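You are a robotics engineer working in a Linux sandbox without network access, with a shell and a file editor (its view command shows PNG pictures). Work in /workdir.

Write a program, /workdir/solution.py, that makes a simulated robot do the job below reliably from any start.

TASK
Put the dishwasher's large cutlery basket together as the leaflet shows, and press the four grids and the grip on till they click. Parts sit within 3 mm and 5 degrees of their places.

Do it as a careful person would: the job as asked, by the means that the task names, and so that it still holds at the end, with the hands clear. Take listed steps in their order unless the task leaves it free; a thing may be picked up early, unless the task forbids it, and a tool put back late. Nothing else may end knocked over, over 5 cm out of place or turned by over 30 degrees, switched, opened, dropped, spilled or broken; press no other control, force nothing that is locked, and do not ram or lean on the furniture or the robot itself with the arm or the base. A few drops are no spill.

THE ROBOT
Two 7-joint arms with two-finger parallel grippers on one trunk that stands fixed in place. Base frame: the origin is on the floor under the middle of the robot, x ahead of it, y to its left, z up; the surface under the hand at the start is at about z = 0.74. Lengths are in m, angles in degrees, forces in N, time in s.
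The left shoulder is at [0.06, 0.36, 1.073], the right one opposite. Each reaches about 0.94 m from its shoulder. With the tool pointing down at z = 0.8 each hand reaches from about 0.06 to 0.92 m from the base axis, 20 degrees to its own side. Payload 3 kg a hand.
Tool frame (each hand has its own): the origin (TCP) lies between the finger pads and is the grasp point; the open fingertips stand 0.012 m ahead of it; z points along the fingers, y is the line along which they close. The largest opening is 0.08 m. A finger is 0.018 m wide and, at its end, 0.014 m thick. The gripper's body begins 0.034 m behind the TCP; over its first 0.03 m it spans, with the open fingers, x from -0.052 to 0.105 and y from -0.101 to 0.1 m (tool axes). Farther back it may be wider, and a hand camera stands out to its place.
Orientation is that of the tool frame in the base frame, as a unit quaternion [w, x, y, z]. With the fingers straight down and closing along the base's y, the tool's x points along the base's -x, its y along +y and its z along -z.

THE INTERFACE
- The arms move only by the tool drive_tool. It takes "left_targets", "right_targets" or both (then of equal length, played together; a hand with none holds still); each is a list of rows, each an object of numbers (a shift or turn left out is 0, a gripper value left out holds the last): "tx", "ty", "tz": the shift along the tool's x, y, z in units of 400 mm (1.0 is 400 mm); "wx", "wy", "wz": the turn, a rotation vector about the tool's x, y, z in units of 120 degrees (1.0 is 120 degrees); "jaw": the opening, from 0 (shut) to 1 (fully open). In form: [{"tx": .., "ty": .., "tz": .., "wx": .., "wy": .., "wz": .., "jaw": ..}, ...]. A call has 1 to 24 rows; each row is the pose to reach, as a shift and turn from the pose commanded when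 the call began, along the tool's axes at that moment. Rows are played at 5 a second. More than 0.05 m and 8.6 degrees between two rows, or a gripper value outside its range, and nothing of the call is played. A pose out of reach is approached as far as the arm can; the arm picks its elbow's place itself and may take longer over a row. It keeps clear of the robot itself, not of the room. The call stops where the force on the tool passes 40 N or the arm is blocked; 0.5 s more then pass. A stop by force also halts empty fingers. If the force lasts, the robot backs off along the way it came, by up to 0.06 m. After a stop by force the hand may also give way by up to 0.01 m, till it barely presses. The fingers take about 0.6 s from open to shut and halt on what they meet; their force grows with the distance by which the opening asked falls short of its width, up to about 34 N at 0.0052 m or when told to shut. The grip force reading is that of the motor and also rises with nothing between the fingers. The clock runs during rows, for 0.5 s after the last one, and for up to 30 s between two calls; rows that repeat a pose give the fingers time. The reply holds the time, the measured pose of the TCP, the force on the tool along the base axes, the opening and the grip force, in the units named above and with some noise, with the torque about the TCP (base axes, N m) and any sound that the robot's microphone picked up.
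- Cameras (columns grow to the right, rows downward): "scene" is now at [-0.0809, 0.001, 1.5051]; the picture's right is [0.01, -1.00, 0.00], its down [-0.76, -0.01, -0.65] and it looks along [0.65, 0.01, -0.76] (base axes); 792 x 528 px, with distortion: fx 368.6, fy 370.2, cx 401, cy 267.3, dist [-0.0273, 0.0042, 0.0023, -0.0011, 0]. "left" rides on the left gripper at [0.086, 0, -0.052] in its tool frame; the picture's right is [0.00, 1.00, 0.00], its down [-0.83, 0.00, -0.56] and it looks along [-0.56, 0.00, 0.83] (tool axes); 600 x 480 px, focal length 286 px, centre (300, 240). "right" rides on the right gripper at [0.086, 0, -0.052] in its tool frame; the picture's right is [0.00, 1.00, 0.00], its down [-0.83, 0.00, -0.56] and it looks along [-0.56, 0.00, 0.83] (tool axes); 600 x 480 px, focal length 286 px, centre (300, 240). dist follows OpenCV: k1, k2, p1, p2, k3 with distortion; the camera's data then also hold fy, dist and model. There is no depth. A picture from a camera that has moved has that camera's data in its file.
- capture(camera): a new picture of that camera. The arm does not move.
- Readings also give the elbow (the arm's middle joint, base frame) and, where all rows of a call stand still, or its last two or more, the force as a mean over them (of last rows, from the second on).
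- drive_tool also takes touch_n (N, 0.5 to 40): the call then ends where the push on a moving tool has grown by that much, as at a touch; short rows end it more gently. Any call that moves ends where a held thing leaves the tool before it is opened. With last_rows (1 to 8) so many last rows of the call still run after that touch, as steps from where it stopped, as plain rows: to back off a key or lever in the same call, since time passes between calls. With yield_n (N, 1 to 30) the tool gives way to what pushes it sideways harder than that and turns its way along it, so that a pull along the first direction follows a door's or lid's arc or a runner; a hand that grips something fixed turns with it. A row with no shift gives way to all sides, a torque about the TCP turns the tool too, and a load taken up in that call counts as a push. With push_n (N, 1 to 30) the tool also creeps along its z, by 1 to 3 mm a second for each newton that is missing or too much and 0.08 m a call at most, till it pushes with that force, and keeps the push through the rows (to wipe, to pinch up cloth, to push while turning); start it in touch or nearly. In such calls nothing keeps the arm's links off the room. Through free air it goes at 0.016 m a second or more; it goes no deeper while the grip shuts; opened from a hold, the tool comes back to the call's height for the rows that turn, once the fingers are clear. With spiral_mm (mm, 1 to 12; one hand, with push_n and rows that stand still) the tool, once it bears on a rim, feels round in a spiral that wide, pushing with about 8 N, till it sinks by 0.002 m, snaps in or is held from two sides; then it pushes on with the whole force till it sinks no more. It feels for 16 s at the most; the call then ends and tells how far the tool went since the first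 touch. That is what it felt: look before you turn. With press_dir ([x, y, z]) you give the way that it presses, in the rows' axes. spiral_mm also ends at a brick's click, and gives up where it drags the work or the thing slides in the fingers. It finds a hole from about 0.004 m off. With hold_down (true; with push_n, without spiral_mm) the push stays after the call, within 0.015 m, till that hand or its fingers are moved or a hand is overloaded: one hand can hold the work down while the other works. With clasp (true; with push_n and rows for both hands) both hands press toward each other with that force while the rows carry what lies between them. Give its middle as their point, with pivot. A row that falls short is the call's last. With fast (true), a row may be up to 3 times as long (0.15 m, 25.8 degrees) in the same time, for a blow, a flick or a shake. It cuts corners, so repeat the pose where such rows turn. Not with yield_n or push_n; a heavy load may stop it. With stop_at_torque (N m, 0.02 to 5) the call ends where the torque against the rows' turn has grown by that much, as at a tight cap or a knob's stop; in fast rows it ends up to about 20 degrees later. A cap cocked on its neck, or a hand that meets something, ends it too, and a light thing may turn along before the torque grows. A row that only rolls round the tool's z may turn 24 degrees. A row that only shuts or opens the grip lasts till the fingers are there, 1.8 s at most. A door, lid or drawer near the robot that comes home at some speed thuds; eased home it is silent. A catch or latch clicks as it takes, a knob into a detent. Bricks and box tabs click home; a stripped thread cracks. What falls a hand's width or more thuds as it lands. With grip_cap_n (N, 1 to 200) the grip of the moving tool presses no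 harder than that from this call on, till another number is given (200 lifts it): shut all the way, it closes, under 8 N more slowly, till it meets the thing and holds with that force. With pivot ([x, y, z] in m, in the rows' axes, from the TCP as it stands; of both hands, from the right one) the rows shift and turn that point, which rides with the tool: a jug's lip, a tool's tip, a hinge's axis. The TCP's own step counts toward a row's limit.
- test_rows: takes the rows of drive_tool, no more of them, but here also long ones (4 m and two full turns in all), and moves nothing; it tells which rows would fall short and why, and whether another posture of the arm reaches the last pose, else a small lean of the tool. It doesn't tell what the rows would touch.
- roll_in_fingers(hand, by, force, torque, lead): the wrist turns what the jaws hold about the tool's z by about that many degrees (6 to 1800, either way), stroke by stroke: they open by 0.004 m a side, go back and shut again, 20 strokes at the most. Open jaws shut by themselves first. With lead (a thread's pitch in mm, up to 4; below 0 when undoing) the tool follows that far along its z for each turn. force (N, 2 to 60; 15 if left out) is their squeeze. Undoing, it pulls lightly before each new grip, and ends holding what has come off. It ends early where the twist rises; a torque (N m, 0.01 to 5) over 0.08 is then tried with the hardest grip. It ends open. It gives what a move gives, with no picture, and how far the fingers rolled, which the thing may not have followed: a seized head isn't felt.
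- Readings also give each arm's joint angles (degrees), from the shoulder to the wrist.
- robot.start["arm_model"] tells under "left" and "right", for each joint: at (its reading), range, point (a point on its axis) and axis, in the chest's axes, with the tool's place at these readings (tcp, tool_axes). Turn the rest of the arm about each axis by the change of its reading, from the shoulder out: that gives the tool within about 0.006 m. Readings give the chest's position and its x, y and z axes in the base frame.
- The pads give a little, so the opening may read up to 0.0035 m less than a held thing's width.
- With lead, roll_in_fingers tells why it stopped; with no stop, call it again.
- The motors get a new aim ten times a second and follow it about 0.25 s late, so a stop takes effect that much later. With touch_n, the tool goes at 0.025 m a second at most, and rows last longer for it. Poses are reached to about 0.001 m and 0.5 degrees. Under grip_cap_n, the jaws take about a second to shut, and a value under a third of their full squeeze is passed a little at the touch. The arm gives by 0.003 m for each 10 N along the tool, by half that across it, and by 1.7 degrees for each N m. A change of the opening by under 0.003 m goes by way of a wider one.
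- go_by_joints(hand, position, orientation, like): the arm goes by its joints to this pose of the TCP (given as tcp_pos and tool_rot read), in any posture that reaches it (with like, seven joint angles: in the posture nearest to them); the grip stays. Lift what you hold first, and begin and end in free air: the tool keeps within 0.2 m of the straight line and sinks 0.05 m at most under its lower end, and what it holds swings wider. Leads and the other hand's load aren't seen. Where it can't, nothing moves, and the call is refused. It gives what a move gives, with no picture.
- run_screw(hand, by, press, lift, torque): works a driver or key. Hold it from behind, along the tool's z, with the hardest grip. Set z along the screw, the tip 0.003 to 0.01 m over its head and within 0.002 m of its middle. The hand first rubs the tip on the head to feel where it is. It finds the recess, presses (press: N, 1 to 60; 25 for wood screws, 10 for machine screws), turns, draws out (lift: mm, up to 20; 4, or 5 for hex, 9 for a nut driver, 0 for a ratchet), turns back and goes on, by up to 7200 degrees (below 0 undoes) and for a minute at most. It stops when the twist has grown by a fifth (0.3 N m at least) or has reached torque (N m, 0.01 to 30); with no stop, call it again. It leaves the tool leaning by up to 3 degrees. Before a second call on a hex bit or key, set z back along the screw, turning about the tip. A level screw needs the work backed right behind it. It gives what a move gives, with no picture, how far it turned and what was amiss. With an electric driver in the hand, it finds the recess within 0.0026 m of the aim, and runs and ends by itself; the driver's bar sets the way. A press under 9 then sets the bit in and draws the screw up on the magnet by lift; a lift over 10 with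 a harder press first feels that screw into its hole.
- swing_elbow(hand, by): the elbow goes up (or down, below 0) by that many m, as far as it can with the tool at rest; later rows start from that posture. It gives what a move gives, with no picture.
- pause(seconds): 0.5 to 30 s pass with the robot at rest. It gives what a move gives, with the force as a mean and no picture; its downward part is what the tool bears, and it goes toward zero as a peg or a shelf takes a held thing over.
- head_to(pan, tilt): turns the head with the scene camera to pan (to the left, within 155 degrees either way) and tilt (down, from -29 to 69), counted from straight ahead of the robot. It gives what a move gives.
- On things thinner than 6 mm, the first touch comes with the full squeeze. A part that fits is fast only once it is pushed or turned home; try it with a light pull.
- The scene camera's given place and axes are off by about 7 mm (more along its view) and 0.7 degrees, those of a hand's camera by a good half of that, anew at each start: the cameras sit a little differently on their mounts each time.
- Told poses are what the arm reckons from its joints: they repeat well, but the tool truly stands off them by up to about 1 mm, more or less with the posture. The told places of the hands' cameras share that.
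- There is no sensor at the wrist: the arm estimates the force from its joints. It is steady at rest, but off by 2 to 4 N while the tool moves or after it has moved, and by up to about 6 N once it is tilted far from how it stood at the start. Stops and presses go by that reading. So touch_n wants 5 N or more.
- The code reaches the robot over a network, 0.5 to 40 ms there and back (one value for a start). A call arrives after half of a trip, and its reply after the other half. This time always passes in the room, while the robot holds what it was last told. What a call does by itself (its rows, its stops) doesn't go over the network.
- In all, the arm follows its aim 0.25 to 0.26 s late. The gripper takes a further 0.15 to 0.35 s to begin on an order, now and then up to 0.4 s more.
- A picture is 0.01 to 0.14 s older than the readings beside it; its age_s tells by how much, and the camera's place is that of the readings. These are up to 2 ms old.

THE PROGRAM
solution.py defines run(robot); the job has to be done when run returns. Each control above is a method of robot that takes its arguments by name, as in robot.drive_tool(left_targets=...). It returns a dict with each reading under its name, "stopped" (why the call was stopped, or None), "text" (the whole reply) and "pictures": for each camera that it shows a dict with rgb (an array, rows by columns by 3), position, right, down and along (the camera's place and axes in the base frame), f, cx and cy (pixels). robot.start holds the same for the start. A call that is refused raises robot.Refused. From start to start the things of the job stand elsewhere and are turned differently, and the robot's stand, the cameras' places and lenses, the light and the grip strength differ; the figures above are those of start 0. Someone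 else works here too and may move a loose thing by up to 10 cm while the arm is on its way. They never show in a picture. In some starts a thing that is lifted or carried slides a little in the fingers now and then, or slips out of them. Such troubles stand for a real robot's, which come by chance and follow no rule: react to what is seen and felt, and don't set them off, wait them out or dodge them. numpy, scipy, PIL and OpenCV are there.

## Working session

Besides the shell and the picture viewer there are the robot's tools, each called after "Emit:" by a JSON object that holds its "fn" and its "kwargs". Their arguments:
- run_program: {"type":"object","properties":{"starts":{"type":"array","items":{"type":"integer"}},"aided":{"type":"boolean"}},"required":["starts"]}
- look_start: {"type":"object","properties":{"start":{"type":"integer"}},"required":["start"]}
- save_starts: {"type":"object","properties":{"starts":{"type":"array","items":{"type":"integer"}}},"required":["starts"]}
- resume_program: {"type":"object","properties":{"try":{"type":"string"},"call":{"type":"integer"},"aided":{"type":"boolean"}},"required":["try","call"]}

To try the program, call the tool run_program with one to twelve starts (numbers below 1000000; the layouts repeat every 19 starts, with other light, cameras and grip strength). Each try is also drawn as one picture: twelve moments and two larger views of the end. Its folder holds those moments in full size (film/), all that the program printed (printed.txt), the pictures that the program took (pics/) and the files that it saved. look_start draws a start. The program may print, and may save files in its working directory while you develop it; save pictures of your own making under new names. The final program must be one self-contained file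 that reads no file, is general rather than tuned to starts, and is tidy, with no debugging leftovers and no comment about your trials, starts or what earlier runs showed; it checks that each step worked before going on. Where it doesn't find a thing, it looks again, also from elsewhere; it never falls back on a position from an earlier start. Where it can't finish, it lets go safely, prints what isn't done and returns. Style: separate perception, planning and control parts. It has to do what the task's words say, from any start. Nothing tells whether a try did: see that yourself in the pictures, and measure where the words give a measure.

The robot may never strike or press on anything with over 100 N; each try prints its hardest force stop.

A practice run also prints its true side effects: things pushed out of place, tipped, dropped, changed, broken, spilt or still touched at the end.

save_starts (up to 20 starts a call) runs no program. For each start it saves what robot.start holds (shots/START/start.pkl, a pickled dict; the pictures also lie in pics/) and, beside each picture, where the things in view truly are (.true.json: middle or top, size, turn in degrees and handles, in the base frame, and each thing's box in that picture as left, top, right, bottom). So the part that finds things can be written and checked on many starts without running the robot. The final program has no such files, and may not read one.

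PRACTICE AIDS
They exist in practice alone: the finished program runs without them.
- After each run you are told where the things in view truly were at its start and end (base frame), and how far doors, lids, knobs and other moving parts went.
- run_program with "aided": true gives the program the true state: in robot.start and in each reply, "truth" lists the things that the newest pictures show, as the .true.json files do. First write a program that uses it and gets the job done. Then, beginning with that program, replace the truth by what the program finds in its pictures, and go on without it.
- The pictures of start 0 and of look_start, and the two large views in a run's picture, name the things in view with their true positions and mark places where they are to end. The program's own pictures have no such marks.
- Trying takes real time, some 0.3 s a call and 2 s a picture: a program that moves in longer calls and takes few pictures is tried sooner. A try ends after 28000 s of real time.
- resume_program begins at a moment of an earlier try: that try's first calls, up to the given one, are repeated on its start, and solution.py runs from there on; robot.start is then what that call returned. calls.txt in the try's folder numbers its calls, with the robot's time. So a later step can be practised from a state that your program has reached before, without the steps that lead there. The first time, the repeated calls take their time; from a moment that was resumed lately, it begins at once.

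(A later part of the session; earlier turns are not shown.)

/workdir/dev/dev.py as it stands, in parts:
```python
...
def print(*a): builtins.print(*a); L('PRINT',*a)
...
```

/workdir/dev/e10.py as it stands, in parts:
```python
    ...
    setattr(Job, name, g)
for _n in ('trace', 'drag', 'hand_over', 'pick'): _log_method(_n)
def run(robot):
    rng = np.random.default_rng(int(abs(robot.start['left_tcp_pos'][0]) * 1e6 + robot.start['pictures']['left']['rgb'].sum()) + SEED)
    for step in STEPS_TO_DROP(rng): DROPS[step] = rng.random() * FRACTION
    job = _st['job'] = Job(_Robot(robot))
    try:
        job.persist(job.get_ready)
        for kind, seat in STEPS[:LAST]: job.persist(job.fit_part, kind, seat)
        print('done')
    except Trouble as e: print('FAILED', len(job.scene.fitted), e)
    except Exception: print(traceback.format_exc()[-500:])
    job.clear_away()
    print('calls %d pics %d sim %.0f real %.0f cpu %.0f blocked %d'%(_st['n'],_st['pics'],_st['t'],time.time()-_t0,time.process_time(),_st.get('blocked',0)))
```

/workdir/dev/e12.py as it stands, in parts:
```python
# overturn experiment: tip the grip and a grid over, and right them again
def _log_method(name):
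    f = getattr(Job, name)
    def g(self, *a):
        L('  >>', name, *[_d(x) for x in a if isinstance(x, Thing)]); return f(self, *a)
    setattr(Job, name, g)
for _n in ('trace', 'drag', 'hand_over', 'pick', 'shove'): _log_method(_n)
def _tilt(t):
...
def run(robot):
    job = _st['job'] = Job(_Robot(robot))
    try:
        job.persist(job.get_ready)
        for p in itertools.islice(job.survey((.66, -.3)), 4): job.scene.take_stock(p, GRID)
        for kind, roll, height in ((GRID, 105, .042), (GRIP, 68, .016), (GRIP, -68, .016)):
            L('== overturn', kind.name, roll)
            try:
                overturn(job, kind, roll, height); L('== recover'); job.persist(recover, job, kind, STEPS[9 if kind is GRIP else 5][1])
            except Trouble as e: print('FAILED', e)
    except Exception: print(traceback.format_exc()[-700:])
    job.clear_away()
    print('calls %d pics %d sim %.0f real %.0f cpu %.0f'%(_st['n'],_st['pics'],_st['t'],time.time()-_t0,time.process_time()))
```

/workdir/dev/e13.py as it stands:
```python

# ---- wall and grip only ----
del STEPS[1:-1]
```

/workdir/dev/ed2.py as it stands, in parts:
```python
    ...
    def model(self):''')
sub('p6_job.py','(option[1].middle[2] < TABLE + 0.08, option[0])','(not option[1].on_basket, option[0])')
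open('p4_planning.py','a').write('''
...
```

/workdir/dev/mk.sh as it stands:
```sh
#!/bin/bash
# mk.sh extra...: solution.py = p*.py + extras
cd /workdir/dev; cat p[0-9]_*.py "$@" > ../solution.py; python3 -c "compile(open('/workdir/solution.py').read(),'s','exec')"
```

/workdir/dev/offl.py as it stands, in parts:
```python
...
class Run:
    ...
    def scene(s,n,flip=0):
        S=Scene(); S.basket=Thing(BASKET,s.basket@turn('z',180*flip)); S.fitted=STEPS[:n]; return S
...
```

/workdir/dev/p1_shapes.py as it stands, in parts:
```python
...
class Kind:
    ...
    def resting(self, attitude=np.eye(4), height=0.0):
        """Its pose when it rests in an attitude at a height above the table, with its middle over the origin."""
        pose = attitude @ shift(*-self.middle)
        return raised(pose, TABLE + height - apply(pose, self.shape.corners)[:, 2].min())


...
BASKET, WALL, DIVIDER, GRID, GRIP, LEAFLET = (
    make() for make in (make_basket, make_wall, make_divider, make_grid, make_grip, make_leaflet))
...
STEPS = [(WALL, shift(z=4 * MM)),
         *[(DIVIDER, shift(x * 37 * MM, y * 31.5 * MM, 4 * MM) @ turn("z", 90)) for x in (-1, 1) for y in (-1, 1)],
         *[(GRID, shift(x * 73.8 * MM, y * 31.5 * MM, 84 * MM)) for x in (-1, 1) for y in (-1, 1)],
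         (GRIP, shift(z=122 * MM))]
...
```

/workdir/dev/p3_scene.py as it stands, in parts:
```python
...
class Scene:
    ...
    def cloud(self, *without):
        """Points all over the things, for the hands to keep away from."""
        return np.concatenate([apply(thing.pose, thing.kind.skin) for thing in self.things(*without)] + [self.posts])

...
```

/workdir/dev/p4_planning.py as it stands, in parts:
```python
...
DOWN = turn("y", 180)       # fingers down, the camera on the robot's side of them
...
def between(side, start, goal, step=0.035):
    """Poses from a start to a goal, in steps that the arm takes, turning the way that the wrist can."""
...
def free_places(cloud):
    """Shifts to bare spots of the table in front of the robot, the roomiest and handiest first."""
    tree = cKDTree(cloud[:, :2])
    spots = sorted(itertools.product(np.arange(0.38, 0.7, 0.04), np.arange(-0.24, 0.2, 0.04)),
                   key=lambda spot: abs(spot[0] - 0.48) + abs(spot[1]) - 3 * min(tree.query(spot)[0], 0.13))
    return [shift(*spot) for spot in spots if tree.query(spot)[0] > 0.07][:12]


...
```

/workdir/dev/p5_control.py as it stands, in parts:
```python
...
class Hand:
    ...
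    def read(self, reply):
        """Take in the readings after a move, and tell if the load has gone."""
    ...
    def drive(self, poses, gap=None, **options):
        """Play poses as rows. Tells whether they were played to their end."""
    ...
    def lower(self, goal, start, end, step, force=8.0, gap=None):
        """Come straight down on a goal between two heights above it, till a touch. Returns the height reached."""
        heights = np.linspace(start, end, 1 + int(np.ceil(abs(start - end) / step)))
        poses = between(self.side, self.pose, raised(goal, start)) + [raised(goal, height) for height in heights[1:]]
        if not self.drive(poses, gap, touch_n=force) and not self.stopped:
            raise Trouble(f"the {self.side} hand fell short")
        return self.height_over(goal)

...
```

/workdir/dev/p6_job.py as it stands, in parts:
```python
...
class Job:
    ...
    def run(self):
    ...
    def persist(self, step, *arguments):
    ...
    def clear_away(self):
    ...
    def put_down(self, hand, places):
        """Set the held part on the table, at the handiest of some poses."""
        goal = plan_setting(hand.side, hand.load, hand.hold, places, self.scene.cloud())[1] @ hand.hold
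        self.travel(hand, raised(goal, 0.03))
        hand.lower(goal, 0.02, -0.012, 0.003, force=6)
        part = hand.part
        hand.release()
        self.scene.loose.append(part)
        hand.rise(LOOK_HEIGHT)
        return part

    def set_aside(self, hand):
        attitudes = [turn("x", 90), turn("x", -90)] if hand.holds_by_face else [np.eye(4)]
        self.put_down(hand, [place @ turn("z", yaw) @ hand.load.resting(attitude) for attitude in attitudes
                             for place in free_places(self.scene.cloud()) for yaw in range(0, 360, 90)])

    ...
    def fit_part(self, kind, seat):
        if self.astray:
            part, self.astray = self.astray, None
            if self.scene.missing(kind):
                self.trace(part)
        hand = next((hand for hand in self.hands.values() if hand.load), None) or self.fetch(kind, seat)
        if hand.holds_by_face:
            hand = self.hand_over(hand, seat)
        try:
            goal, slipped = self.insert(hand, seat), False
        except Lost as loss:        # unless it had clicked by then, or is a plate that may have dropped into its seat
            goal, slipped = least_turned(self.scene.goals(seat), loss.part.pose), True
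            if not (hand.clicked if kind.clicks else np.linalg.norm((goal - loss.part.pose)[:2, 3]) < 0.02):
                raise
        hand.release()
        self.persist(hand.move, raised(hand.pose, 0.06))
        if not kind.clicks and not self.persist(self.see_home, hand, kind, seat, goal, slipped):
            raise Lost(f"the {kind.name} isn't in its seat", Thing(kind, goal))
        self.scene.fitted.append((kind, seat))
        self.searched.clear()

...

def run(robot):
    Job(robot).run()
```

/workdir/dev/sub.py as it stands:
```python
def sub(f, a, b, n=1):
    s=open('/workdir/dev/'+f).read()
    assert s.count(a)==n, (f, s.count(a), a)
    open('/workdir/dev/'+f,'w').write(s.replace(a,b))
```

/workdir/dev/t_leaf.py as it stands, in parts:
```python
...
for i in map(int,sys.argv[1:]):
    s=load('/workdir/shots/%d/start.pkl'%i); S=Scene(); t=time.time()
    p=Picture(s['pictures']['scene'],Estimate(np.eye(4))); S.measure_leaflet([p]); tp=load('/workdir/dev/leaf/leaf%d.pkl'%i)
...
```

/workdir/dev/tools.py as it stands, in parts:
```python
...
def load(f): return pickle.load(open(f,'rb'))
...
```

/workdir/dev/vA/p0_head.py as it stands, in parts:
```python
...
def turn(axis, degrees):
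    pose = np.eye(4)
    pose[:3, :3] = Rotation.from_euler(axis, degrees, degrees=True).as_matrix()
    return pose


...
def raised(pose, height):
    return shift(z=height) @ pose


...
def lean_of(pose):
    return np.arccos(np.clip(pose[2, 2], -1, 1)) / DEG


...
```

```bash
cd /workdir; for s in 8 134 3; do echo "#### $s"; grep -E "^==|PRINT|  >>|way_up|FETCHED|UPRIGHT|confirm .* False|detect|^        gri| test |fall|short" runs/041_start$s/log.txt | sed -n '/== overturn/,$p' | cut -c1-230; done
```

```text
#### 8
== overturn grid 105
  >> pick grid [ 553.2 -121.4  737.7] yaw 63.4 lean 0.6 err [ 1.3  0.6 -1.8] 0.4
  >> pick grid [459.8   0.2 738.2] yaw -0.0 lean 0.4 err [-92.3 122.2  -1.3] -63.0
   81 r t=163 n=5 p=[416.3  -6.2 869.8] y=60 l=42 F=[-1. -0. -0.] g=73.3  right hand out of reach, approached as far as the arm can: row 1 (row 1: joint 6 at its end (1 is at the shoulder); short by 0.008 m and 4.0 degrees) [-14  
PRINT FAILED the right hand didn't get through: it fell short
== overturn grip 68
  > detect 0.7s grip
        grip [ 502.3 -238.7  741.3] yaw 67.1 lean 4.4 err [ 0.2 -1.1  1.3] -1.9
  >> pick grip [ 502.3 -238.7  741.3] yaw 67.1 lean 4.4 err [ 0.2 -1.1  1.3] -1.9
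  >> pick grip [500.4   0.5 739.8] yaw -0.2 lean 0.1 err [ -1.6 237.5  -0.2] -69.2
== recover
  >> trace grip [500.1   7.7 750.2] yaw -0.3 lean 68.2 err [-0.9  0.3  5.1] -0.3
  > detect 1.5s grip
        grip [498.9  -1.3 740.9] yaw -1.6 lean 4.3 err [-1.5  0.4  1.9] -1.6
  > way_up grip [500.1   6.2 747.8] yaw -0.3 lean 90.0 err [-0.9  0.2  0.8] -0.3 {'centre': [0.501, -0.002, 0.747], 'yaw': 180.0, 'tilt': 90} [156, 170, 173, 174, 175, 175, 174, 174, 173, 173, 173, 172, 171, 166, 140]
  >> pick grip [500.1   6.2 747.8] yaw -0.3 lean 90.0 err [-0.9  0.2  0.8] -0.3
PRINT Trying again: the grip had to be turned over.
  >> trace grip [499.7   3.7 747.6] yaw -3.3 lean 21.9 err [-1.3  2.8  8. ] -3.3
  > detect 1.6s grip
        grip [498.6   3.6 741. ] yaw -0.2 lean 4.0 err [-1.9  0.8  1. ] -1.2
  > way_up grip [498.9   3.8 741. ] yaw 1.1 lean 0.4 err [-2.   0.8  1. ] 0.1 {'centre': [0.501, 0.003, 0.748], 'yaw': -179.0, 'tilt': 0} [79, 124, 165, 184, 189, 189, 188, 188, 188, 187, 187, 186, 184, 175, 142]
  >> pick grip [498.9   3.8 741. ] yaw 1.1 lean 0.4 err [-2.   0.8  1. ] 0.1
FETCHED grip 0.0137
== overturn grip -68
  >> pick grip [ 460.6 -159.7  738.8] yaw -90.2 lean 0.2 err [ -40.5 -162.7   -1.2] 88.8
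  >> pick grip [500.    0.1 738.9] yaw 0.5 lean 0.2 err [ 39.1 159.1  -1.1] -89.5
== recover
  >> trace grip [500.4  -7.7 750.9] yaw -0.4 lean 67.8 err [ 0.5 -0.3  5.9] -0.4
  > detect 1.8s grip
        grip [501.8   3.7 741.1] yaw 5.4 lean 10.2 err [0.3 0.4 2. ] 0.4
        grip [ 786.2 -112.2  834.3] yaw 91.2 lean 5.0 err [ 283.5 -114.3   95.3] 86.2
  > way_up grip [502.4  -6.  750. ] yaw 4.8 lean 90.0 err [-0.3 -0.1  3. ] -0.2 {'centre': [0.502, 0.002, 0.747], 'yaw': -175.0, 'tilt': 90} [146, 169, 178, 179, 178, 177, 177, 177, 176, 175, 174, 173, 172, 168, 146]
  >> pick grip [502.4  -6.  750. ] yaw 4.8 lean 90.0 err [-0.3 -0.1  3. ] -0.2
  > confirm 1.1s False grip [501.2  -6.8 747.5] yaw 3.7 lean 90.0 err [-11.3 -59.8   0.5] -1.3
PRINT Trying again: a grip isn't where it was.
  >> trace grip [501.2  -6.8 747.5] yaw 3.7 lean 90.0 err [-11.3 -59.8   0.5] -1.3
  > detect 1.7s grip
        grip [510.9  71.9 741.2] yaw 6.4 lean 4.6 err [-2.4 -1.   2.2] -0.6
  > way_up grip [512.5  64.8 751.5] yaw 7.6 lean 90.0 err [-2.6 -0.3  4.5] 0.6 {'centre': [0.514, 0.073, 0.747], 'yaw': -173.0, 'tilt': 90} [63, 94, 137, 167, 178, 180, 180, 180, 180, 180, 180, 180, 180, 181, 181]
  >> pick grip [512.5  64.8 751.5] yaw 7.6 lean 90.0 err [-2.6 -0.3  4.5] 0.6
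PRINT Trying again: the grip had to be turned over.
  >> trace grip [500.7  -3.1 746.9] yaw 1.5 lean 21.9 err [-13.3 -73.1   7.3] -5.5
  > detect 1.8s grip
        grip [501.2  -4.  740.9] yaw 7.7 lean 4.6 err [-0.1 -1.1  0.9] 1.7
        grip [ 764.4 -176.6  832.4] yaw 83.7 lean 2.7 err [ 262.4 -173.2   92.4] 77.7
        grip [ 725.9 -110.2  861.7] yaw 91.9 lean 6.5 err [ 224.8 -107.1  121.7] 85.9
  > way_up grip [501.3  -4.3 741.1] yaw 6.4 lean 1.3 err [-0.5 -1.2  1.1] 0.4 {'centre': [0.502, -0.003, 0.748], 'yaw': -174.0, 'tilt': 0} [101, 118, 123, 124, 126, 127, 128, 129, 129, 129, 127, 121, 96, 62, 41]
  >> pick grip [501.3  -4.3 741.1] yaw 6.4 lean 1.3 err [-0.5 -1.2  1.1] 0.4
FETCHED grip 0.0137
PRINT calls 280 pics 47 sim 495 real 755 cpu 113
#### 134
== overturn grid 105
  >> pick grid [609.3 -78.9 742.1] yaw 98.2 lean 0.0 err [-2.7 -1.9  2.6] 0.2
  >> pick grid [ 580.1 -119.9  738.4] yaw -0.1 lean 0.1 err [-31.9 -42.9  -1.1] 81.9
PRINT FAILED no grasp takes the grid to its place
== overturn grip 68
  > detect 1.0s grip
        grip [ 885.1 -237.9  741.6] yaw 63.5 lean 3.5 err [-3.7  2.6  1.5] -5.5
        grip [ 554.5 -111.1  741.6] yaw 87.9 lean 6.8 err [-335.3  129.3    1.6] 18.9
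  >> pick grip [ 885.1 -237.9  741.6] yaw 63.5 lean 3.5 err [-3.7  2.6  1.5] -5.5
  >> pick grip [ 580.8 -119.9  761.9] yaw -0.2 lean 0.0 err [-308.2  120.1   21.9] -69.2
== recover
  >> trace grip [459.6 -72.1 750.7] yaw 0.1 lean 68.1 err [-120.4   40.5  -17.3] 0.1
  > detect 1.0s grip
        grip [457.7 -81.7 741.1] yaw -0.2 lean 5.8 err [-0.7  0.8  2.1] 1.8
        grip [ 578.6 -141.4  740.5] yaw -178.3 lean 13.9 err [121.  -58.1   1.2] 3.7
  > way_up grip [459.7 -73.1 748.9] yaw -1.8 lean 90.0 err [0.4 0.9 1.9] 0.2 {'centre': [0.459, -0.082, 0.747], 'yaw': 178.0, 'tilt': 90} [153, 159, 159, 159, 157, 155, 153, 151, 150, 147, 142, 142, 147, 147, 114]
  >> pick grip [459.7 -73.1 748.9] yaw -1.8 lean 90.0 err [0.4 0.9 1.9] 0.2
PRINT Trying again: the grip had to be turned over.
  >> trace grip [ 582.9 -120.1  767. ] yaw -90.7 lean 22.0 err [120.9 -38.   27.5] -88.7
  > detect 1.0s grip
  > detect 0.6s grip
        grip [ 579.9 -142.5  742.7] yaw 0.5 lean 8.8 err [ -3.8 -21.3 -22.4] -88.5
  > confirm 0.9s False grip [ 579.9 -142.5  742.7] yaw 0.5 lean 8.8 err [ -3.8 -21.3 -22.4] -88.5
  > detect 1.3s grip
        grip [ 571.2 -142.2  742.1] yaw 90.3 lean 2.4 err [-12.8 -21.9 -22.9] 1.3
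  > way_up grip [ 589.4 -132.7  748.3] yaw 88.8 lean 0.5 err [  5.4 -12.6 -16.7] -0.2 {'centre': [0.584, -0.12, 0.773], 'yaw': 89.0, 'tilt': 0} [61, 78, 99, 108, 106, 104, 103, 103, 103, 102, 102, 102, 104, 96, 60]
  >> pick grip [ 589.4 -132.7  748.3] yaw 88.8 lean 0.5 err [  5.4 -12.6 -16.7] -0.2
FETCHED grip 0.0136
== overturn grip -68
  >> pick grip [ 381.1 -120.6  734.2] yaw 89.9 lean 0.3 err [-202.9   -0.6  -30.8] 0.9
  >> pick grip [ 580.  -120.3  765.1] yaw 89.9 lean 0.3 err [198.9  -6.3  25.1] -0.1
  > confirm 0.3s False grip [ 580.  -120.3  765.1] yaw 89.9 lean 0.3 err [-0.1 32.7 12.1] -0.1
PRINT FAILED a grip isn't where it was
PRINT calls 182 pics 35 sim 316 real 514 cpu 95
#### 3
== overturn grid 105
  >> pick grid [ 546.7 -193.3  741.5] yaw 58.8 lean 4.9 err [-0.6 -1.3 -1. ] 0.8
  >> pick grid [380.9   0.5 737.5] yaw -0.1 lean 0.3 err [-166.1  191.4   -5. ] -58.1
== recover
  >> trace grid [386.4  10.8 834.7] yaw -30.1 lean 105.3 err [-0.7  0.4 79.4] -30.1
  > detect 5.5s grid
  > detect 6.5s grid
  > detect 5.9s grid
        grid [407.3 -72.2 766.7] yaw -59.1 lean 155.1 err [ 0.5 -2.4  2.4] -0.1
  >> pick grid [408.2 -70.7 767.1] yaw -58.7 lean 152.2 err [ 0.2 -1.7  4. ] 0.3
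   110 l t=244 n=12 p=[417.4 -75.  814.3] y=-60 l=40 F=[ 0.  0. -3.] g=73.5 T6 left hand out of reach, approached as far as the arm can: row 9 (row 9: joint 6 at its end (1 is at the shoulder); short by 0.004 m and 0.0 degrees) [ 
PRINT Trying again: the left hand fell short.
UPRIGHT ['grid [ 593.9 -391.1  742.2] yaw 134.8 lean 0.5 err [ 0.8 -1.2 -1.3] -0.2', 'grid [ 662.1 -278.2  743.9] yaw 132.8 lean 1.5 err [-1.  -0.5 -0.6] -0.2', 'grid [ 718.7 -458.8  742.8] yaw 17.4 lean 2.3 err [ 0.9 -0.3 -1.8] 0
== overturn grip 68
  > detect 0.6s grip
  > detect 0.8s grip
        grip [ 834.9 -349.9  741.4] yaw 30.3 lean 2.9 err [ 4.8 -0.5 -2.6] -0.7
  >> pick grip [ 834.9 -349.9  741.4] yaw 30.3 lean 2.9 err [ 4.8 -0.5 -2.6] -0.7
  >> pick grip [380.4  80.6 738.1] yaw -0.3 lean 0.1 err [-449.6  429.6   -5.9] -31.3
  > confirm 1.0s False grip [377.8  80.2 737.9] yaw 1.5 lean 2.9 err [-8.5 88.4 -2.1] 2.5
  > detect 0.5s grip
        grip [384.    7.5 738.9] yaw -2.4 lean 2.5 err [-1.8 15.2 -1.1] -1.4
PRINT FAILED a grip isn't where it was
== overturn grip -68
  >> pick grip [384.    7.5 738.9] yaw -2.4 lean 2.5 err [-1.8 15.2 -1.1] -1.4
  > confirm 0.3s False grip [384.    7.5 738.9] yaw -2.4 lean 2.5 err [-2.8 25.2 -1.1] -0.4
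  > detect 0.5s grip
        grip [385.2 -17.5 740.7] yaw -3.3 lean 2.7 err [-1.4  0.3  0.6] -1.3
PRINT FAILED a grip isn't where it was
PRINT calls 154 pics 31 sim 316 real 525 cpu 126
```

```bash
cd /workdir/dev; python3 - <<'E'
from sub import sub
sub('p6_job.py','''        hand.lower(goal, 0.02, -0.012, 0.003, force=6)
''','''        hand.drive(between(hand.side, hand.pose, raised(goal, -0.012), 0.003), touch_n=6)
''')
sub('p6_job.py','''        attitudes = [turn("x", 90), turn("x", -90)] if hand.holds_by_face else [np.eye(4)]
        self.put_down(hand, [place @ turn("z", yaw) @ hand.load.resting(attitude) for attitude in attitudes
                             for place in free_places(self.scene.cloud()) for yaw in range(0, 360, 90)])''','''        """Put the held part on a bare spot, the way up that keeps the fingers pointing down."""
        attitudes = [turn(axis, roll) for axis in "xy" for roll in (0, 90, 180, 270)]
        rest = hand.load.resting(min(attitudes, key=lambda attitude: lean_of(attitude @ hand.hold @ DOWN)))
        self.put_down(hand, [place @ turn("z", yaw) @ rest
                             for place in free_places(self.scene.cloud()) for yaw in range(0, 360, 90)])''')
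sub('p6_job.py','''        if hand.holds_by_face:
            hand = self.hand_over''','''        if hand.holds_by_face and not kind.clicks:
            hand = self.hand_over''')
s=open('e12.py').read()
s=s.replace("def run(robot):","def run_overturn(robot):").replace("((GRID, 105, .042), (GRIP, 68, .016), (GRIP, -68, .016))","((GRID, 100, .042), (GRID, -100, .042))").replace("for _n in ('trace', 'drag', 'hand_over', 'pick', 'shove'): _log_method(_n)","")
s=s.replace("def _log_method(name):","def _unused(name):")
open('e13.py','w').write(s)
s=open('e10.py').read()
s=s.replace("('trace', 'drag', 'hand_over', 'pick')","('trace', 'drag', 'hand_over', 'pick', 'shove', 'set_aside')")
s=s.replace("""        for kind, seat in STEPS[:LAST]: job.persist(job.fit_part, kind, seat)
""","""        for kind, seat in STEPS[:LAST]:
            try: job.persist(job.fit_part, kind, seat)
            except Trouble as e:
                print('FAILED', len(job.scene.fitted), e)
                if kind is not DIVIDER: break
                job.clear_away(); job.scene.fitted.append((kind, seat)); job.scene.dropped.clear(); job.searched.clear()
""")
s=s.replace("def run(robot):\n","def run(robot):\n    if any(np.allclose(robot.start['left_tcp_pos'][:2], p, atol=.002) for p in OVERTURN): return run_overturn(robot)\n")
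open('e10.py','w').write(s)
import pickle,glob
for n in (3,5):
    f=glob.glob('/workdir/shots/%d/start.pkl'%n); print(n,f and pickle.load(open(f[0],'rb'))['left_tcp_pos'])
E
ls /workdir/shots | tr '\n' ' '; grep -n "DROP" -A3 ../runs/02[0-9]*/log.txt | grep -c DROP
```

```text
3 [0.6592, 0.2008, 1.078]
5 [0.509, 0.2377, 1.104]
0 1 10 11 12 13 14 15 16 17 18 2 3 4 5 6 7 8 9 18
```

```bash
cd /workdir/dev
cat > cfg.py <<'E'
SEED = 2; FRACTION = 0.7; LAST = 10; OVERTURN = [(0.6592, 0.2008)]
STEPS_TO_DROP = lambda rng: [int(rng.integers(1, 5))] * (rng.random() < .6) + [int(rng.integers(5, 7)), int(rng.integers(7, 9)), 9]
E
./mk.sh dev.py e13.py e10.py cfg.py; python3 -c "import ast;ast.parse(open('/workdir/solution.py').read())"
```

```text
(no output)
```

Emit:
{"fn": "run_program", "kwargs": {"starts": [3,2,6,10,13,17], "aided": true}}

```text
start 3: the program ran to its end; ended at 312 s after 154 calls; force stops 1, the hardest at 49 N; side effects: none; picture: runs/042_start3/film.png
truly, at the start (base frame, m): large cutlery basket middle [0.622, 0.019, 0.786], turned -36.0 degrees; handle wall middle [0.593, 0.387, 0.808], turned -91.0 degrees; small divider middle [0.689, 0.44, 0.788], turned -91.0 degrees; small divider middle [0.687, 0.33, 0.788], turned -91.0 degrees; small divider middle [0.784, 0.439, 0.788], turned -91.0 degrees; small divider middle [0.782, 0.329, 0.788], turned -91.0 degrees; spoon grid middle [0.547, -0.191, 0.755], turned 58.0 degrees; spoon grid middle [0.663, -0.278, 0.757], turned 133.0 degrees; spoon grid middle [0.718, -0.458, 0.757], turned -163.0 degrees; spoon grid middle [0.593, -0.39, 0.756], turned 135.0 degrees; handle grip middle [0.83, -0.349, 0.752], turned -149.0 degrees; parts tray middle [0.707,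 -0.366, 0.746], turned -95.0 degrees; parts tray middle [0.698, 0.385, 0.754], turned -91.0 degrees; cutlery basket leaflet middle [0.951, 0.006, 0.873], turned -90.0 degrees
truly, at the end (base frame, m): large cutlery basket middle [0.625, 0.021, 0.786], turned -36.0 degrees; handle wall middle [0.593, 0.387, 0.808], turned -91.0 degrees; small divider middle [0.689, 0.44, 0.788], turned -91.0 degrees; small divider middle [0.687, 0.33, 0.788], turned -91.0 degrees; small divider middle [0.784, 0.439, 0.788], turned -91.0 degrees; small divider middle [0.782, 0.329, 0.788], turned -91.0 degrees; spoon grid middle [0.38, 0.041, 0.752], turned 0.0 degrees; spoon grid middle [0.663, -0.278, 0.757], turned 133.0 degrees; spoon grid middle [0.718, -0.458, 0.757], turned -163.0 degrees; spoon grid middle [0.593, -0.39, 0.756], turned 135.0 degrees; handle grip middle [0.83, -0.349, 0.752], turned -149.0 degrees
Trying again: the grid had to be turned over.
FAILED the right hand didn't get through: stopped in row 20 (right hand): the force on the tool passed its limit at 49 N (the readings are from after the stop); the commanded pose is now the measured one
calls 154 pics 28 sim 312 real 696 cpu 116

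start 2: the program ran to its end; ended at 1105 s after 484 calls; force stops 1, the hardest at 40 N; side effects: none; picture: runs/042_start2/film.png
truly, at the start (base frame, m): large cutlery basket middle [0.62, -0.025, 0.786], turned -161.0 degrees; handle wall middle [0.522, 0.283, 0.808], turned -85.0 degrees; small divider middle [0.612, 0.346, 0.788], turned -85.0 degrees; small divider middle [0.622, 0.236, 0.788], turned -85.0 degrees; small divider middle [0.707, 0.354, 0.788], turned -85.0 degrees; small divider middle [0.716, 0.244, 0.788], turned -85.0 degrees; spoon grid middle [0.533, -0.407, 0.758], turned 85.0 degrees; spoon grid middle [0.845, -0.446, 0.758], turned -56.0 degrees; spoon grid middle [0.476, -0.267, 0.752], turned -132.0 degrees; spoon grid middle [0.606, -0.522, 0.756], turned 42.0 degrees; handle grip middle [0.759, -0.55, 0.752], turned -142.0 degrees; parts tray middle [0.627, 0.292, 0.754], turned -85.0 degrees; parts tray middle [0.674, -0.461, 0.746], turned -93.0 degrees
truly, at the end (base frame, m): large cutlery basket middle [0.6, 0.025, 0.786], turned -166.0 degrees; handle wall middle [0.599, 0.025, 0.808], turned 14.0 degrees; small divider middle [0.556, 0.047, 0.788], turned -76.0 degrees; small divider middle [0.627, 0.065, 0.788], turned 104.0 degrees; small divider middle [0.643, 0.004, 0.788], turned -75.0 degrees; small divider middle [0.571, -0.015, 0.788], turned -75.0 degrees; spoon grid middle [0.663, 0.074, 0.838], turned -166.0 degrees; spoon grid middle [0.679, 0.013, 0.838], turned 14.0 degrees; spoon grid middle [0.536, -0.024, 0.838], turned -165.0 degrees; spoon grid middle [0.52, 0.037, 0.838], turned 14.0 degrees; handle grip middle [0.599, 0.025, 0.87], turned -166.0 degrees
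Trying again: the divider slipped out of the left hand.
Trying again: a divider isn't where it was.
Trying again: the basket had to be slid away from under the divider.
Trying again: the grid slipped out of the right hand.
Trying again: the grid slipped out of the right hand.
Trying again: the grip slipped out of the right hand.
done
calls 484 pics 98 sim 1105 real 2723 cpu 766 blocked 4

start 6: the program ran to its end; ended at 880 s after 430 calls; force stops 0; side effects: none; picture: runs/042_start6/film.png
truly, at the start (base frame, m): large cutlery basket middle [0.535, 0.018, 0.786], turned -152.0 degrees; handle wall middle [0.577, 0.362, 0.808], turned -88.0 degrees; small divider middle [0.671, 0.42, 0.788], turned -88.0 degrees; small divider middle [0.674, 0.311, 0.788], turned -88.0 degrees; small divider middle [0.766, 0.424, 0.788], turned -88.0 degrees; small divider middle [0.769, 0.314, 0.788], turned -88.0 degrees; spoon grid middle [0.513, -0.317, 0.755], turned 47.0 degrees; spoon grid middle [0.578, -0.154, 0.752], turned 128.0 degrees; spoon grid middle [0.689, -0.458, 0.756], turned -100.0 degrees; spoon grid middle [0.728, -0.064, 0.752], turned -7.0 degrees; handle grip middle [0.607, -0.375, 0.752], turned 145.0 degrees; parts tray middle [0.682, 0.366, 0.754], turned -88.0 degrees; parts tray middle [0.703, -0.401, 0.746], turned -100.0 degrees
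truly, at the end (base frame, m): large cutlery basket middle [0.536, 0.017, 0.786], turned -151.0 degrees; handle wall middle [0.536, 0.016, 0.808], turned 29.0 degrees; small divider middle [0.584, 0.007, 0.788], turned -61.0 degrees; small divider middle [0.519, -0.029, 0.788], turned -61.0 degrees; small divider middle [0.553, 0.062, 0.788], turned -62.0 degrees; small divider middle [0.488, 0.027, 0.788], turned -62.0 degrees; spoon grid middle [0.519, -0.166, 0.752], turned 19.0 degrees; spoon grid middle [0.513, -0.288, 0.755], turned -129.0 degrees; spoon grid middle [0.456, 0.009, 0.838], turned -152.0 degrees; spoon grid middle [0.486, -0.046, 0.838], turned 29.0 degrees; handle grip middle [0.607, -0.375, 0.752], turned 145.0 degrees
Trying again: the divider slipped out of the left hand.
Trying again: the grid slipped out of the right hand.
Trying again: a grid isn't where it was.
Trying again: the fingers didn't get hold of the grid.
Trying again: a grid isn't where it was.
Trying again: the grid had to be dragged into the open.
Trying again: the grid slipped out of the left hand.
Trying again: a grid isn't where it was.
Trying again: the fingers didn't get hold of the grid.
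Trying again: the fingers didn't get hold of the grid.
Trying again: the fingers didn't get hold of the grid.
Trying again: no grasp takes the grid to its place.
Trying again: the grid had to be dragged into the open.
FAILED 7 the grid had to be turned over
done
calls 430 pics 93 sim 880 real 1995 cpu 472 blocked 0

start 10: the program ran to its end; ended at 1004 s after 431 calls; force stops 0; side effects: none; picture: runs/042_start10/film.png
truly, at the start (base frame, m): large cutlery basket middle [0.755, 0.006, 0.786], turned 97.0 degrees; handle wall middle [0.611, 0.357, 0.808], turned -94.0 degrees; small divider middle [0.709, 0.405, 0.788], turned -94.0 degrees; small divider middle [0.701, 0.295, 0.788], turned -94.0 degrees; small divider middle [0.804, 0.397, 0.788], turned -94.0 degrees; small divider middle [0.796, 0.288, 0.788], turned -94.0 degrees; spoon grid middle [0.833, -0.338, 0.756], turned 36.0 degrees; spoon grid middle [0.548, 0.034, 0.752], turned -43.0 degrees; spoon grid middle [0.541, -0.271, 0.755], turned 38.0 degrees; spoon grid middle [0.541, -0.427, 0.755], turned 53.0 degrees; handle grip middle [0.645, -0.371, 0.752], turned -24.0 degrees; parts tray middle [0.715, 0.349, 0.754], turned -94.0 degrees; parts tray middle [0.741, -0.4, 0.746], turned -92.0 degrees; cutlery basket leaflet middle [0.953, -0.025, 0.873], turned -89.0 degrees
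truly, at the end (base frame, m): large cutlery basket middle [0.755, 0.007, 0.786], turned 97.0 degrees; handle wall middle [0.755, 0.007, 0.808], turned -83.0 degrees; small divider middle [0.791, -0.026, 0.788], turned 7.0 degrees; small divider middle [0.729, -0.033, 0.788], turned 7.0 degrees; small divider middle [0.782, 0.048, 0.788], turned 7.0 degrees; small divider middle [0.72, 0.04, 0.788], turned 7.0 degrees; spoon grid middle [0.796, -0.062, 0.838], turned 97.0 degrees; spoon grid middle [0.715, 0.076, 0.838], turned -83.0 degrees; spoon grid middle [0.733, -0.07, 0.838], turned 97.0 degrees; spoon grid middle [0.778, 0.084, 0.838], turned -83.0 degrees; handle grip middle [0.755, 0.007, 0.87], turned 97.0 degrees
Trying again: the left hand didn't get through: it fell short.
Trying again: the grid slipped out of the right hand.
Trying again: the grid slipped out of the left hand.
Trying again: the grip slipped out of the right hand.
done
calls 431 pics 88 sim 1004 real 2281 cpu 507 blocked 0

start 13: the program ran to its end; ended at 672 s after 363 calls; force stops 0; side effects: none; picture: runs/042_start13/film.png
truly, at the start (base frame, m): large cutlery basket middle [0.596, 0.09, 0.786], turned -8.0 degrees; handle wall middle [0.568, 0.477, 0.808], turned -94.0 degrees; small divider middle [0.666, 0.526, 0.788], turned -94.0 degrees; small divider middle [0.659, 0.416, 0.788], turned -94.0 degrees; small divider middle [0.761, 0.519, 0.788], turned -94.0 degrees; small divider middle [0.754, 0.41, 0.788], turned -94.0 degrees; spoon grid middle [0.575, -0.126, 0.755], turned -62.0 degrees; spoon grid middle [0.678, -0.057, 0.752], turned 7.0 degrees; spoon grid middle [0.759, -0.367, 0.756], turned -112.0 degrees; spoon grid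 middle [0.582, -0.442, 0.756], turned 178.0 degrees; handle grip middle [0.558, -0.328, 0.752], turned -167.0 degrees; parts tray middle [0.673, -0.295, 0.746], turned -90.0 degrees; parts tray middle [0.673, 0.47, 0.754], turned -94.0 degrees; cutlery basket leaflet middle [0.894, 0.079, 0.873], turned -88.0 degrees
truly, at the end (base frame, m): large cutlery basket middle [0.599, 0.09, 0.786], turned -8.0 degrees; handle wall middle [0.598, 0.09, 0.808], turned 172.0 degrees; small divider middle [0.64, 0.116, 0.788], turned 82.0 degrees; small divider middle [0.558, 0.063, 0.788], turned -98.0 degrees; small divider middle [0.631, 0.053, 0.788], turned 82.0 degrees; small divider middle [0.566, 0.126, 0.788], turned -98.0 degrees; spoon grid middle [0.667, 0.048, 0.838], turned 172.0 degrees; spoon grid middle [0.521, 0.069, 0.838], turned -8.0 degrees; spoon grid middle [0.53, 0.131, 0.838], turned 172.0 degrees; spoon grid middle [0.676, 0.111, 0.838], turned -8.0 degrees; handle grip middle [0.598, 0.09, 0.87], turned 172.0 degrees; dish soap bar middle [0.605, -0.65, 0.748], turned -87.0 degrees; parts tray middle [0.673, 0.47, 0.754], turned -94.0 degrees
truly, parts that move: door lever turns from 0 (shut) to 40 (open) degrees: -0 at the start, -0 to -0 on the way, -0 at the end; teal mailer left inner wall turns from 90 (shut) to 0 (open) degrees: 0 at the start, 0 to 0 on the way, 0 at the end; teal mailer left wall top turns from 90 (shut) to 0 (open) degrees: 0 at the start, 0 to 0 on the way, 0 at the end
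Trying again: the grid slipped out of the left hand.
Trying again: the grid slipped out of the right hand.
Trying again: the grip slipped out of the right hand.
done
calls 363 pics 78 sim 672 real 1588 cpu 244 blocked 0

start 17: the program ran to its end; ended at 2066 s after 838 calls; force stops 0; side effects: none; picture: runs/042_start17/film.png
truly, at the start (base frame, m): large cutlery basket middle [0.442, 0.047, 0.786], turned 101.0 degrees; handle wall middle [0.549, 0.483, 0.808], turned -102.0 degrees; small divider middle [0.653, 0.516, 0.788], turned -102.0 degrees; small divider middle [0.63, 0.409, 0.788], turned -102.0 degrees; small divider middle [0.746, 0.497, 0.788], turned -102.0 degrees; small divider middle [0.723, 0.389, 0.788], turned -102.0 degrees; spoon grid middle [0.756, -0.05, 0.752], turned -177.0 degrees; spoon grid middle [0.641, 0.068, 0.752], turned 50.0 degrees; spoon grid middle [0.714, -0.24, 0.757], turned -154.0 degrees; spoon grid middle [0.558, -0.331, 0.757], turned -139.0 degrees; handle grip middle [0.772, -0.399, 0.752], turned 15.0 degrees; parts tray middle [0.651, 0.461, 0.754], turned -102.0 degrees; parts tray middle [0.691, -0.319, 0.746], turned -107.0 degrees
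truly, at the end (base frame, m): large cutlery basket middle [0.414, 0.043, 0.786], turned 92.0 degrees; handle wall middle [0.413, 0.043, 0.808], turned 92.0 degrees; small divider middle [0.38, 0.079, 0.788], turned -178.0 degrees; small divider middle [0.383, 0.005, 0.788], turned -178.0 degrees; small divider middle [0.445, 0.007, 0.788], turned -178.0 degrees; small divider middle [0.443, 0.08, 0.788], turned -179.0 degrees; spoon grid middle [0.38, 0.115, 0.838], turned 92.0 degrees; spoon grid middle [0.447, -0.029, 0.841], turned 96.0 degrees; spoon grid middle [0.384, -0.032, 0.838], turned -88.0 degrees; spoon grid middle [0.443, 0.117, 0.838], turned -88.0 degrees; handle grip middle [0.531, -0.066, 0.748], turned 71.0 degrees; dish soap bar middle [0.605, -0.65, 0.748], turned -87.0 degrees; parts tray middle [0.651, 0.461, 0.754], turned -102.0 degrees
Trying again: the divider slipped out of the left hand.
Trying again: the divider doesn't go in.
Trying again: the divider doesn't go in.
Trying again: the divider doesn't go in.
Trying again: the divider doesn't go in.
Trying again: the divider doesn't go in.
Trying again: the grid slipped out of the right hand.
Trying again: the grid slipped out of the right hand.
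Trying again: the grip slipped out of the right hand.
Trying again: the fingers didn't get hold of the grip.
Trying again: the fingers didn't get hold of the grip.
Trying again: the fingers didn't get hold of the grip.
Trying again: a grip isn't where it was.
Trying again: a grip isn't where it was.
Trying again: the fingers didn't get hold of the grip.
Trying again: a grip isn't where it was.
Trying again: the fingers didn't get hold of the grip.
Trying again: the fingers didn't get hold of the grip.
Trying again: a grip isn't where it was.
FAILED 9 a grip isn't where it was
done
calls 838 pics 176 sim 2066 real 4377 cpu 1314 blocked 35
```

```bash
cd /workdir; grep -B7 -A3 "passed its limit" runs/042_start3/log.txt | grep -v "^      track" | cut -c1-210 | head -14; echo ------; grep -B14 -A6 "passed its limit" runs/042_start2/log.txt | grep -v "^      track"| cut -c1-210; echo -----;  grep -B8 "fell short" runs/042_start10/log.txt | grep -v "^      track"| cut -c1-260
```

```text
  > confirm 1.1s True grid [380.4   0.  736.8] yaw 0.6 lean 1.9 err [ 0.5 -1.4 -2.7] 0.6
   141 r t=283 n=2 p=[380.8  -1.  800.8] y=91 l=38 F=[-1.  0.  1.] g=79.8  [ 12  46  48 -50  83]
   142 r t=286 n=9 p=[381.2   0.3 756.3] y=91 l=38 F=[-1.  0.  1.] g=79.8 T8 [ 14  52  45 -54  81]
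   143 r t=287 n=1 p=[381.   -0.2 756.2] y=91 l=38 F=[-0.  0.  1.] g=73.2  [ 14  51  45 -54  81]
   144 r t=288 n=3 p=[380.7  -0.7 796. ] y=91 l=38 F=[-0.  2.  0.] g=73.2  [ 12  46  47 -50  83]
   146 r t=293 n=19 p=[377.5  -6.1 875.5] y=60 l=40 F=[-0.  0. -0.] g=73.2  [  3  20  41  -2 -33]
   147 r t=298 n=24 p=[384.7   4.  849.5] y=58 l=83 F=[1. 2. 4.] g=73.2  stops so far: 1, the hardest at 49 N stopped in row 20 (right hand): the force on the tool passed its limit at 49 N (the readings are fro
PRINT FAILED the right hand didn't get through: stopped in row 20 (right hand): the force on the tool passed its limit at 49 N (the readings are from after the stop); the commanded pose is now the measured one
  >> set_aside
   149 r t=301 n=16 p=[378.9  40.  787. ] y=90 l=41 F=[-2.  1. -0.] g=73.1  stops so far: 1, the hardest at 49 N [ 42  41  18 -31  77]
   150 r t=304 n=14 p=[380.4  40.9 757.4] y=90 l=40 F=[-1.  0.  2.] g=73.1 T6 stops so far: 1, the hardest at 49 N stopped in row 13 (right hand): the force on the tool changed by as much as was asked; the comm
------
   203 r t=562 n=9 p=[539.5 -79.5 935. ] y=-30 l=5 F=[-2.  0.  1.] g=80.0  [30 11  2 -7 40]
   204 pic right
  > confirm 2.4s True divider [ 638.3 -170.9  743. ] yaw -165.8 lean 90.1 err [-0.5  0.8  1.9] 0.2
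  >> pick divider [ 638.3 -170.9  743. ] yaw -165.8 lean 90.1 err [-0.5  0.8  1.9] 0.2
   206 r t=568 n=14 p=[ 564.1 -204.   931.5] y=50 l=5 F=[-2.  1.  1.] g=80.0  [12  7  5  4 35]
   207 pic right
  > confirm 1.0s True divider [ 637.6 -171.8  744.3] yaw -165.7 lean 89.9 err [-1.2 -0.1  3.4] 0.3
   209 r t=571 n=9 p=[ 630.2 -142.7  810.1] y=104 l=0 F=[-2.  0. -0.] g=80.0  [ 11  34  10 -10  35]
   210 pic right
  > confirm 2.6s True divider [ 638.2 -172.6  743.8] yaw -165.9 lean 90.2 err [-0.5 -0.9  2.6] 0.1
   212 r t=575 n=2 p=[ 630.9 -143.6  795.5] y=104 l=0 F=[-2.  0.  0.] g=67.1  [ 11  36   9 -10  32]
   213 r t=578 n=9 p=[ 631.3 -143.5  752.2] y=105 l=0 F=[-4.  1.  1.] g=67.1 T8 stops so far: 1, the hardest at 40 N stopped in row 9 (right hand): the force on the tool passed its limit at 40 N (the readings a
   214 r t=579 n=2 p=[ 631.2 -143.6  753.2] y=105 l=0 F=[-3.  1. -1.] g=67.1  stops so far: 1, the hardest at 40 N [ 12  41   8 -12  29]
   215 r t=580 n=1 p=[ 631.1 -143.6  753.1] y=105 l=0 F=[-3.  1. -1.] g=56.9  stops so far: 1, the hardest at 40 N [ 12  41   8 -12  29]
   216 r t=582 n=3 p=[ 631.  -143.2  793.7] y=105 l=0 F=[-2.  1. -0.] g=56.9  stops so far: 1, the hardest at 40 N [ 11  36  10 -11  32]
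  >> hand_over
   218 r t=585 n=13 p=[420.6 -15.9 987.9] y=90 l=45 F=[ 0.  1. -1.] g=56.9  stops so far: 1, the hardest at 40 N [ 4 -8 34 80 38]
   220 l t=588 n=13 p=[ 419.   113.3 1103.3] y=-0 l=45 F=[-0. -0.  1.] g=33.1  stops so far: 1, the hardest at 40 N [ 18 -28   4  56  54]
-----
   87 test left hand would fall short: row 10, 11, 12 (row 10: joint 1 at its end (1 is at the shoulder); short by 0.026 m and 6.0 degrees; another posture of the arm reaches the la
   89 r t=231 n=14 p=[ 380.5 -520.5 1078.4] y=-15 l=0 F=[-2. -0. -1.] g=80.1  [-31 -34   4   3  64]
   90 test left hand would fall short: row 18, 19 (row 18: joint 1 at its end (1 is at the shoulder); short by 0.019 m and 4.0 degrees; another posture of the arm reaches the last p
   91 test left hand would fall short: row 10, 11, 12 (row 10: joint 1 at its end (1 is at the shoulder); short by 0.026 m and 6.0 degrees; another posture of the arm reaches the la
   92 test left hand would fall short: row 12, 13 (row 12: joint 1 at its end (1 is at the shoulder); short by 0.003 m and 0.0 degrees; another posture of the arm reaches the last p
   93 test left hand would fall short: row 13, 14, 15 (row 13: joint 1 at its end (1 is at the shoulder); short by 0.036 m and 0.0 degrees; another posture of the arm reaches the la
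   95 l t=237 n=24 p=[649.8  47.7 976.1] y=7 l=20 F=[-0. -1. -2.] g=2.1  [ 164  -30 -129  -52   46]
   96 l t=239 n=6 p=[743.6  -0.6 979.3] y=7 l=20 F=[ 1. -0. -1.] g=2.1  left hand out of reach, approached as far as the arm can: row 4 (row 4: joint 1 at its end (1 is at the shoulder); short by 0.021 m and 0.0 degrees) [164 -78 -92 -96  83]
PRINT Trying again: the left hand didn't get through: it fell short.
```

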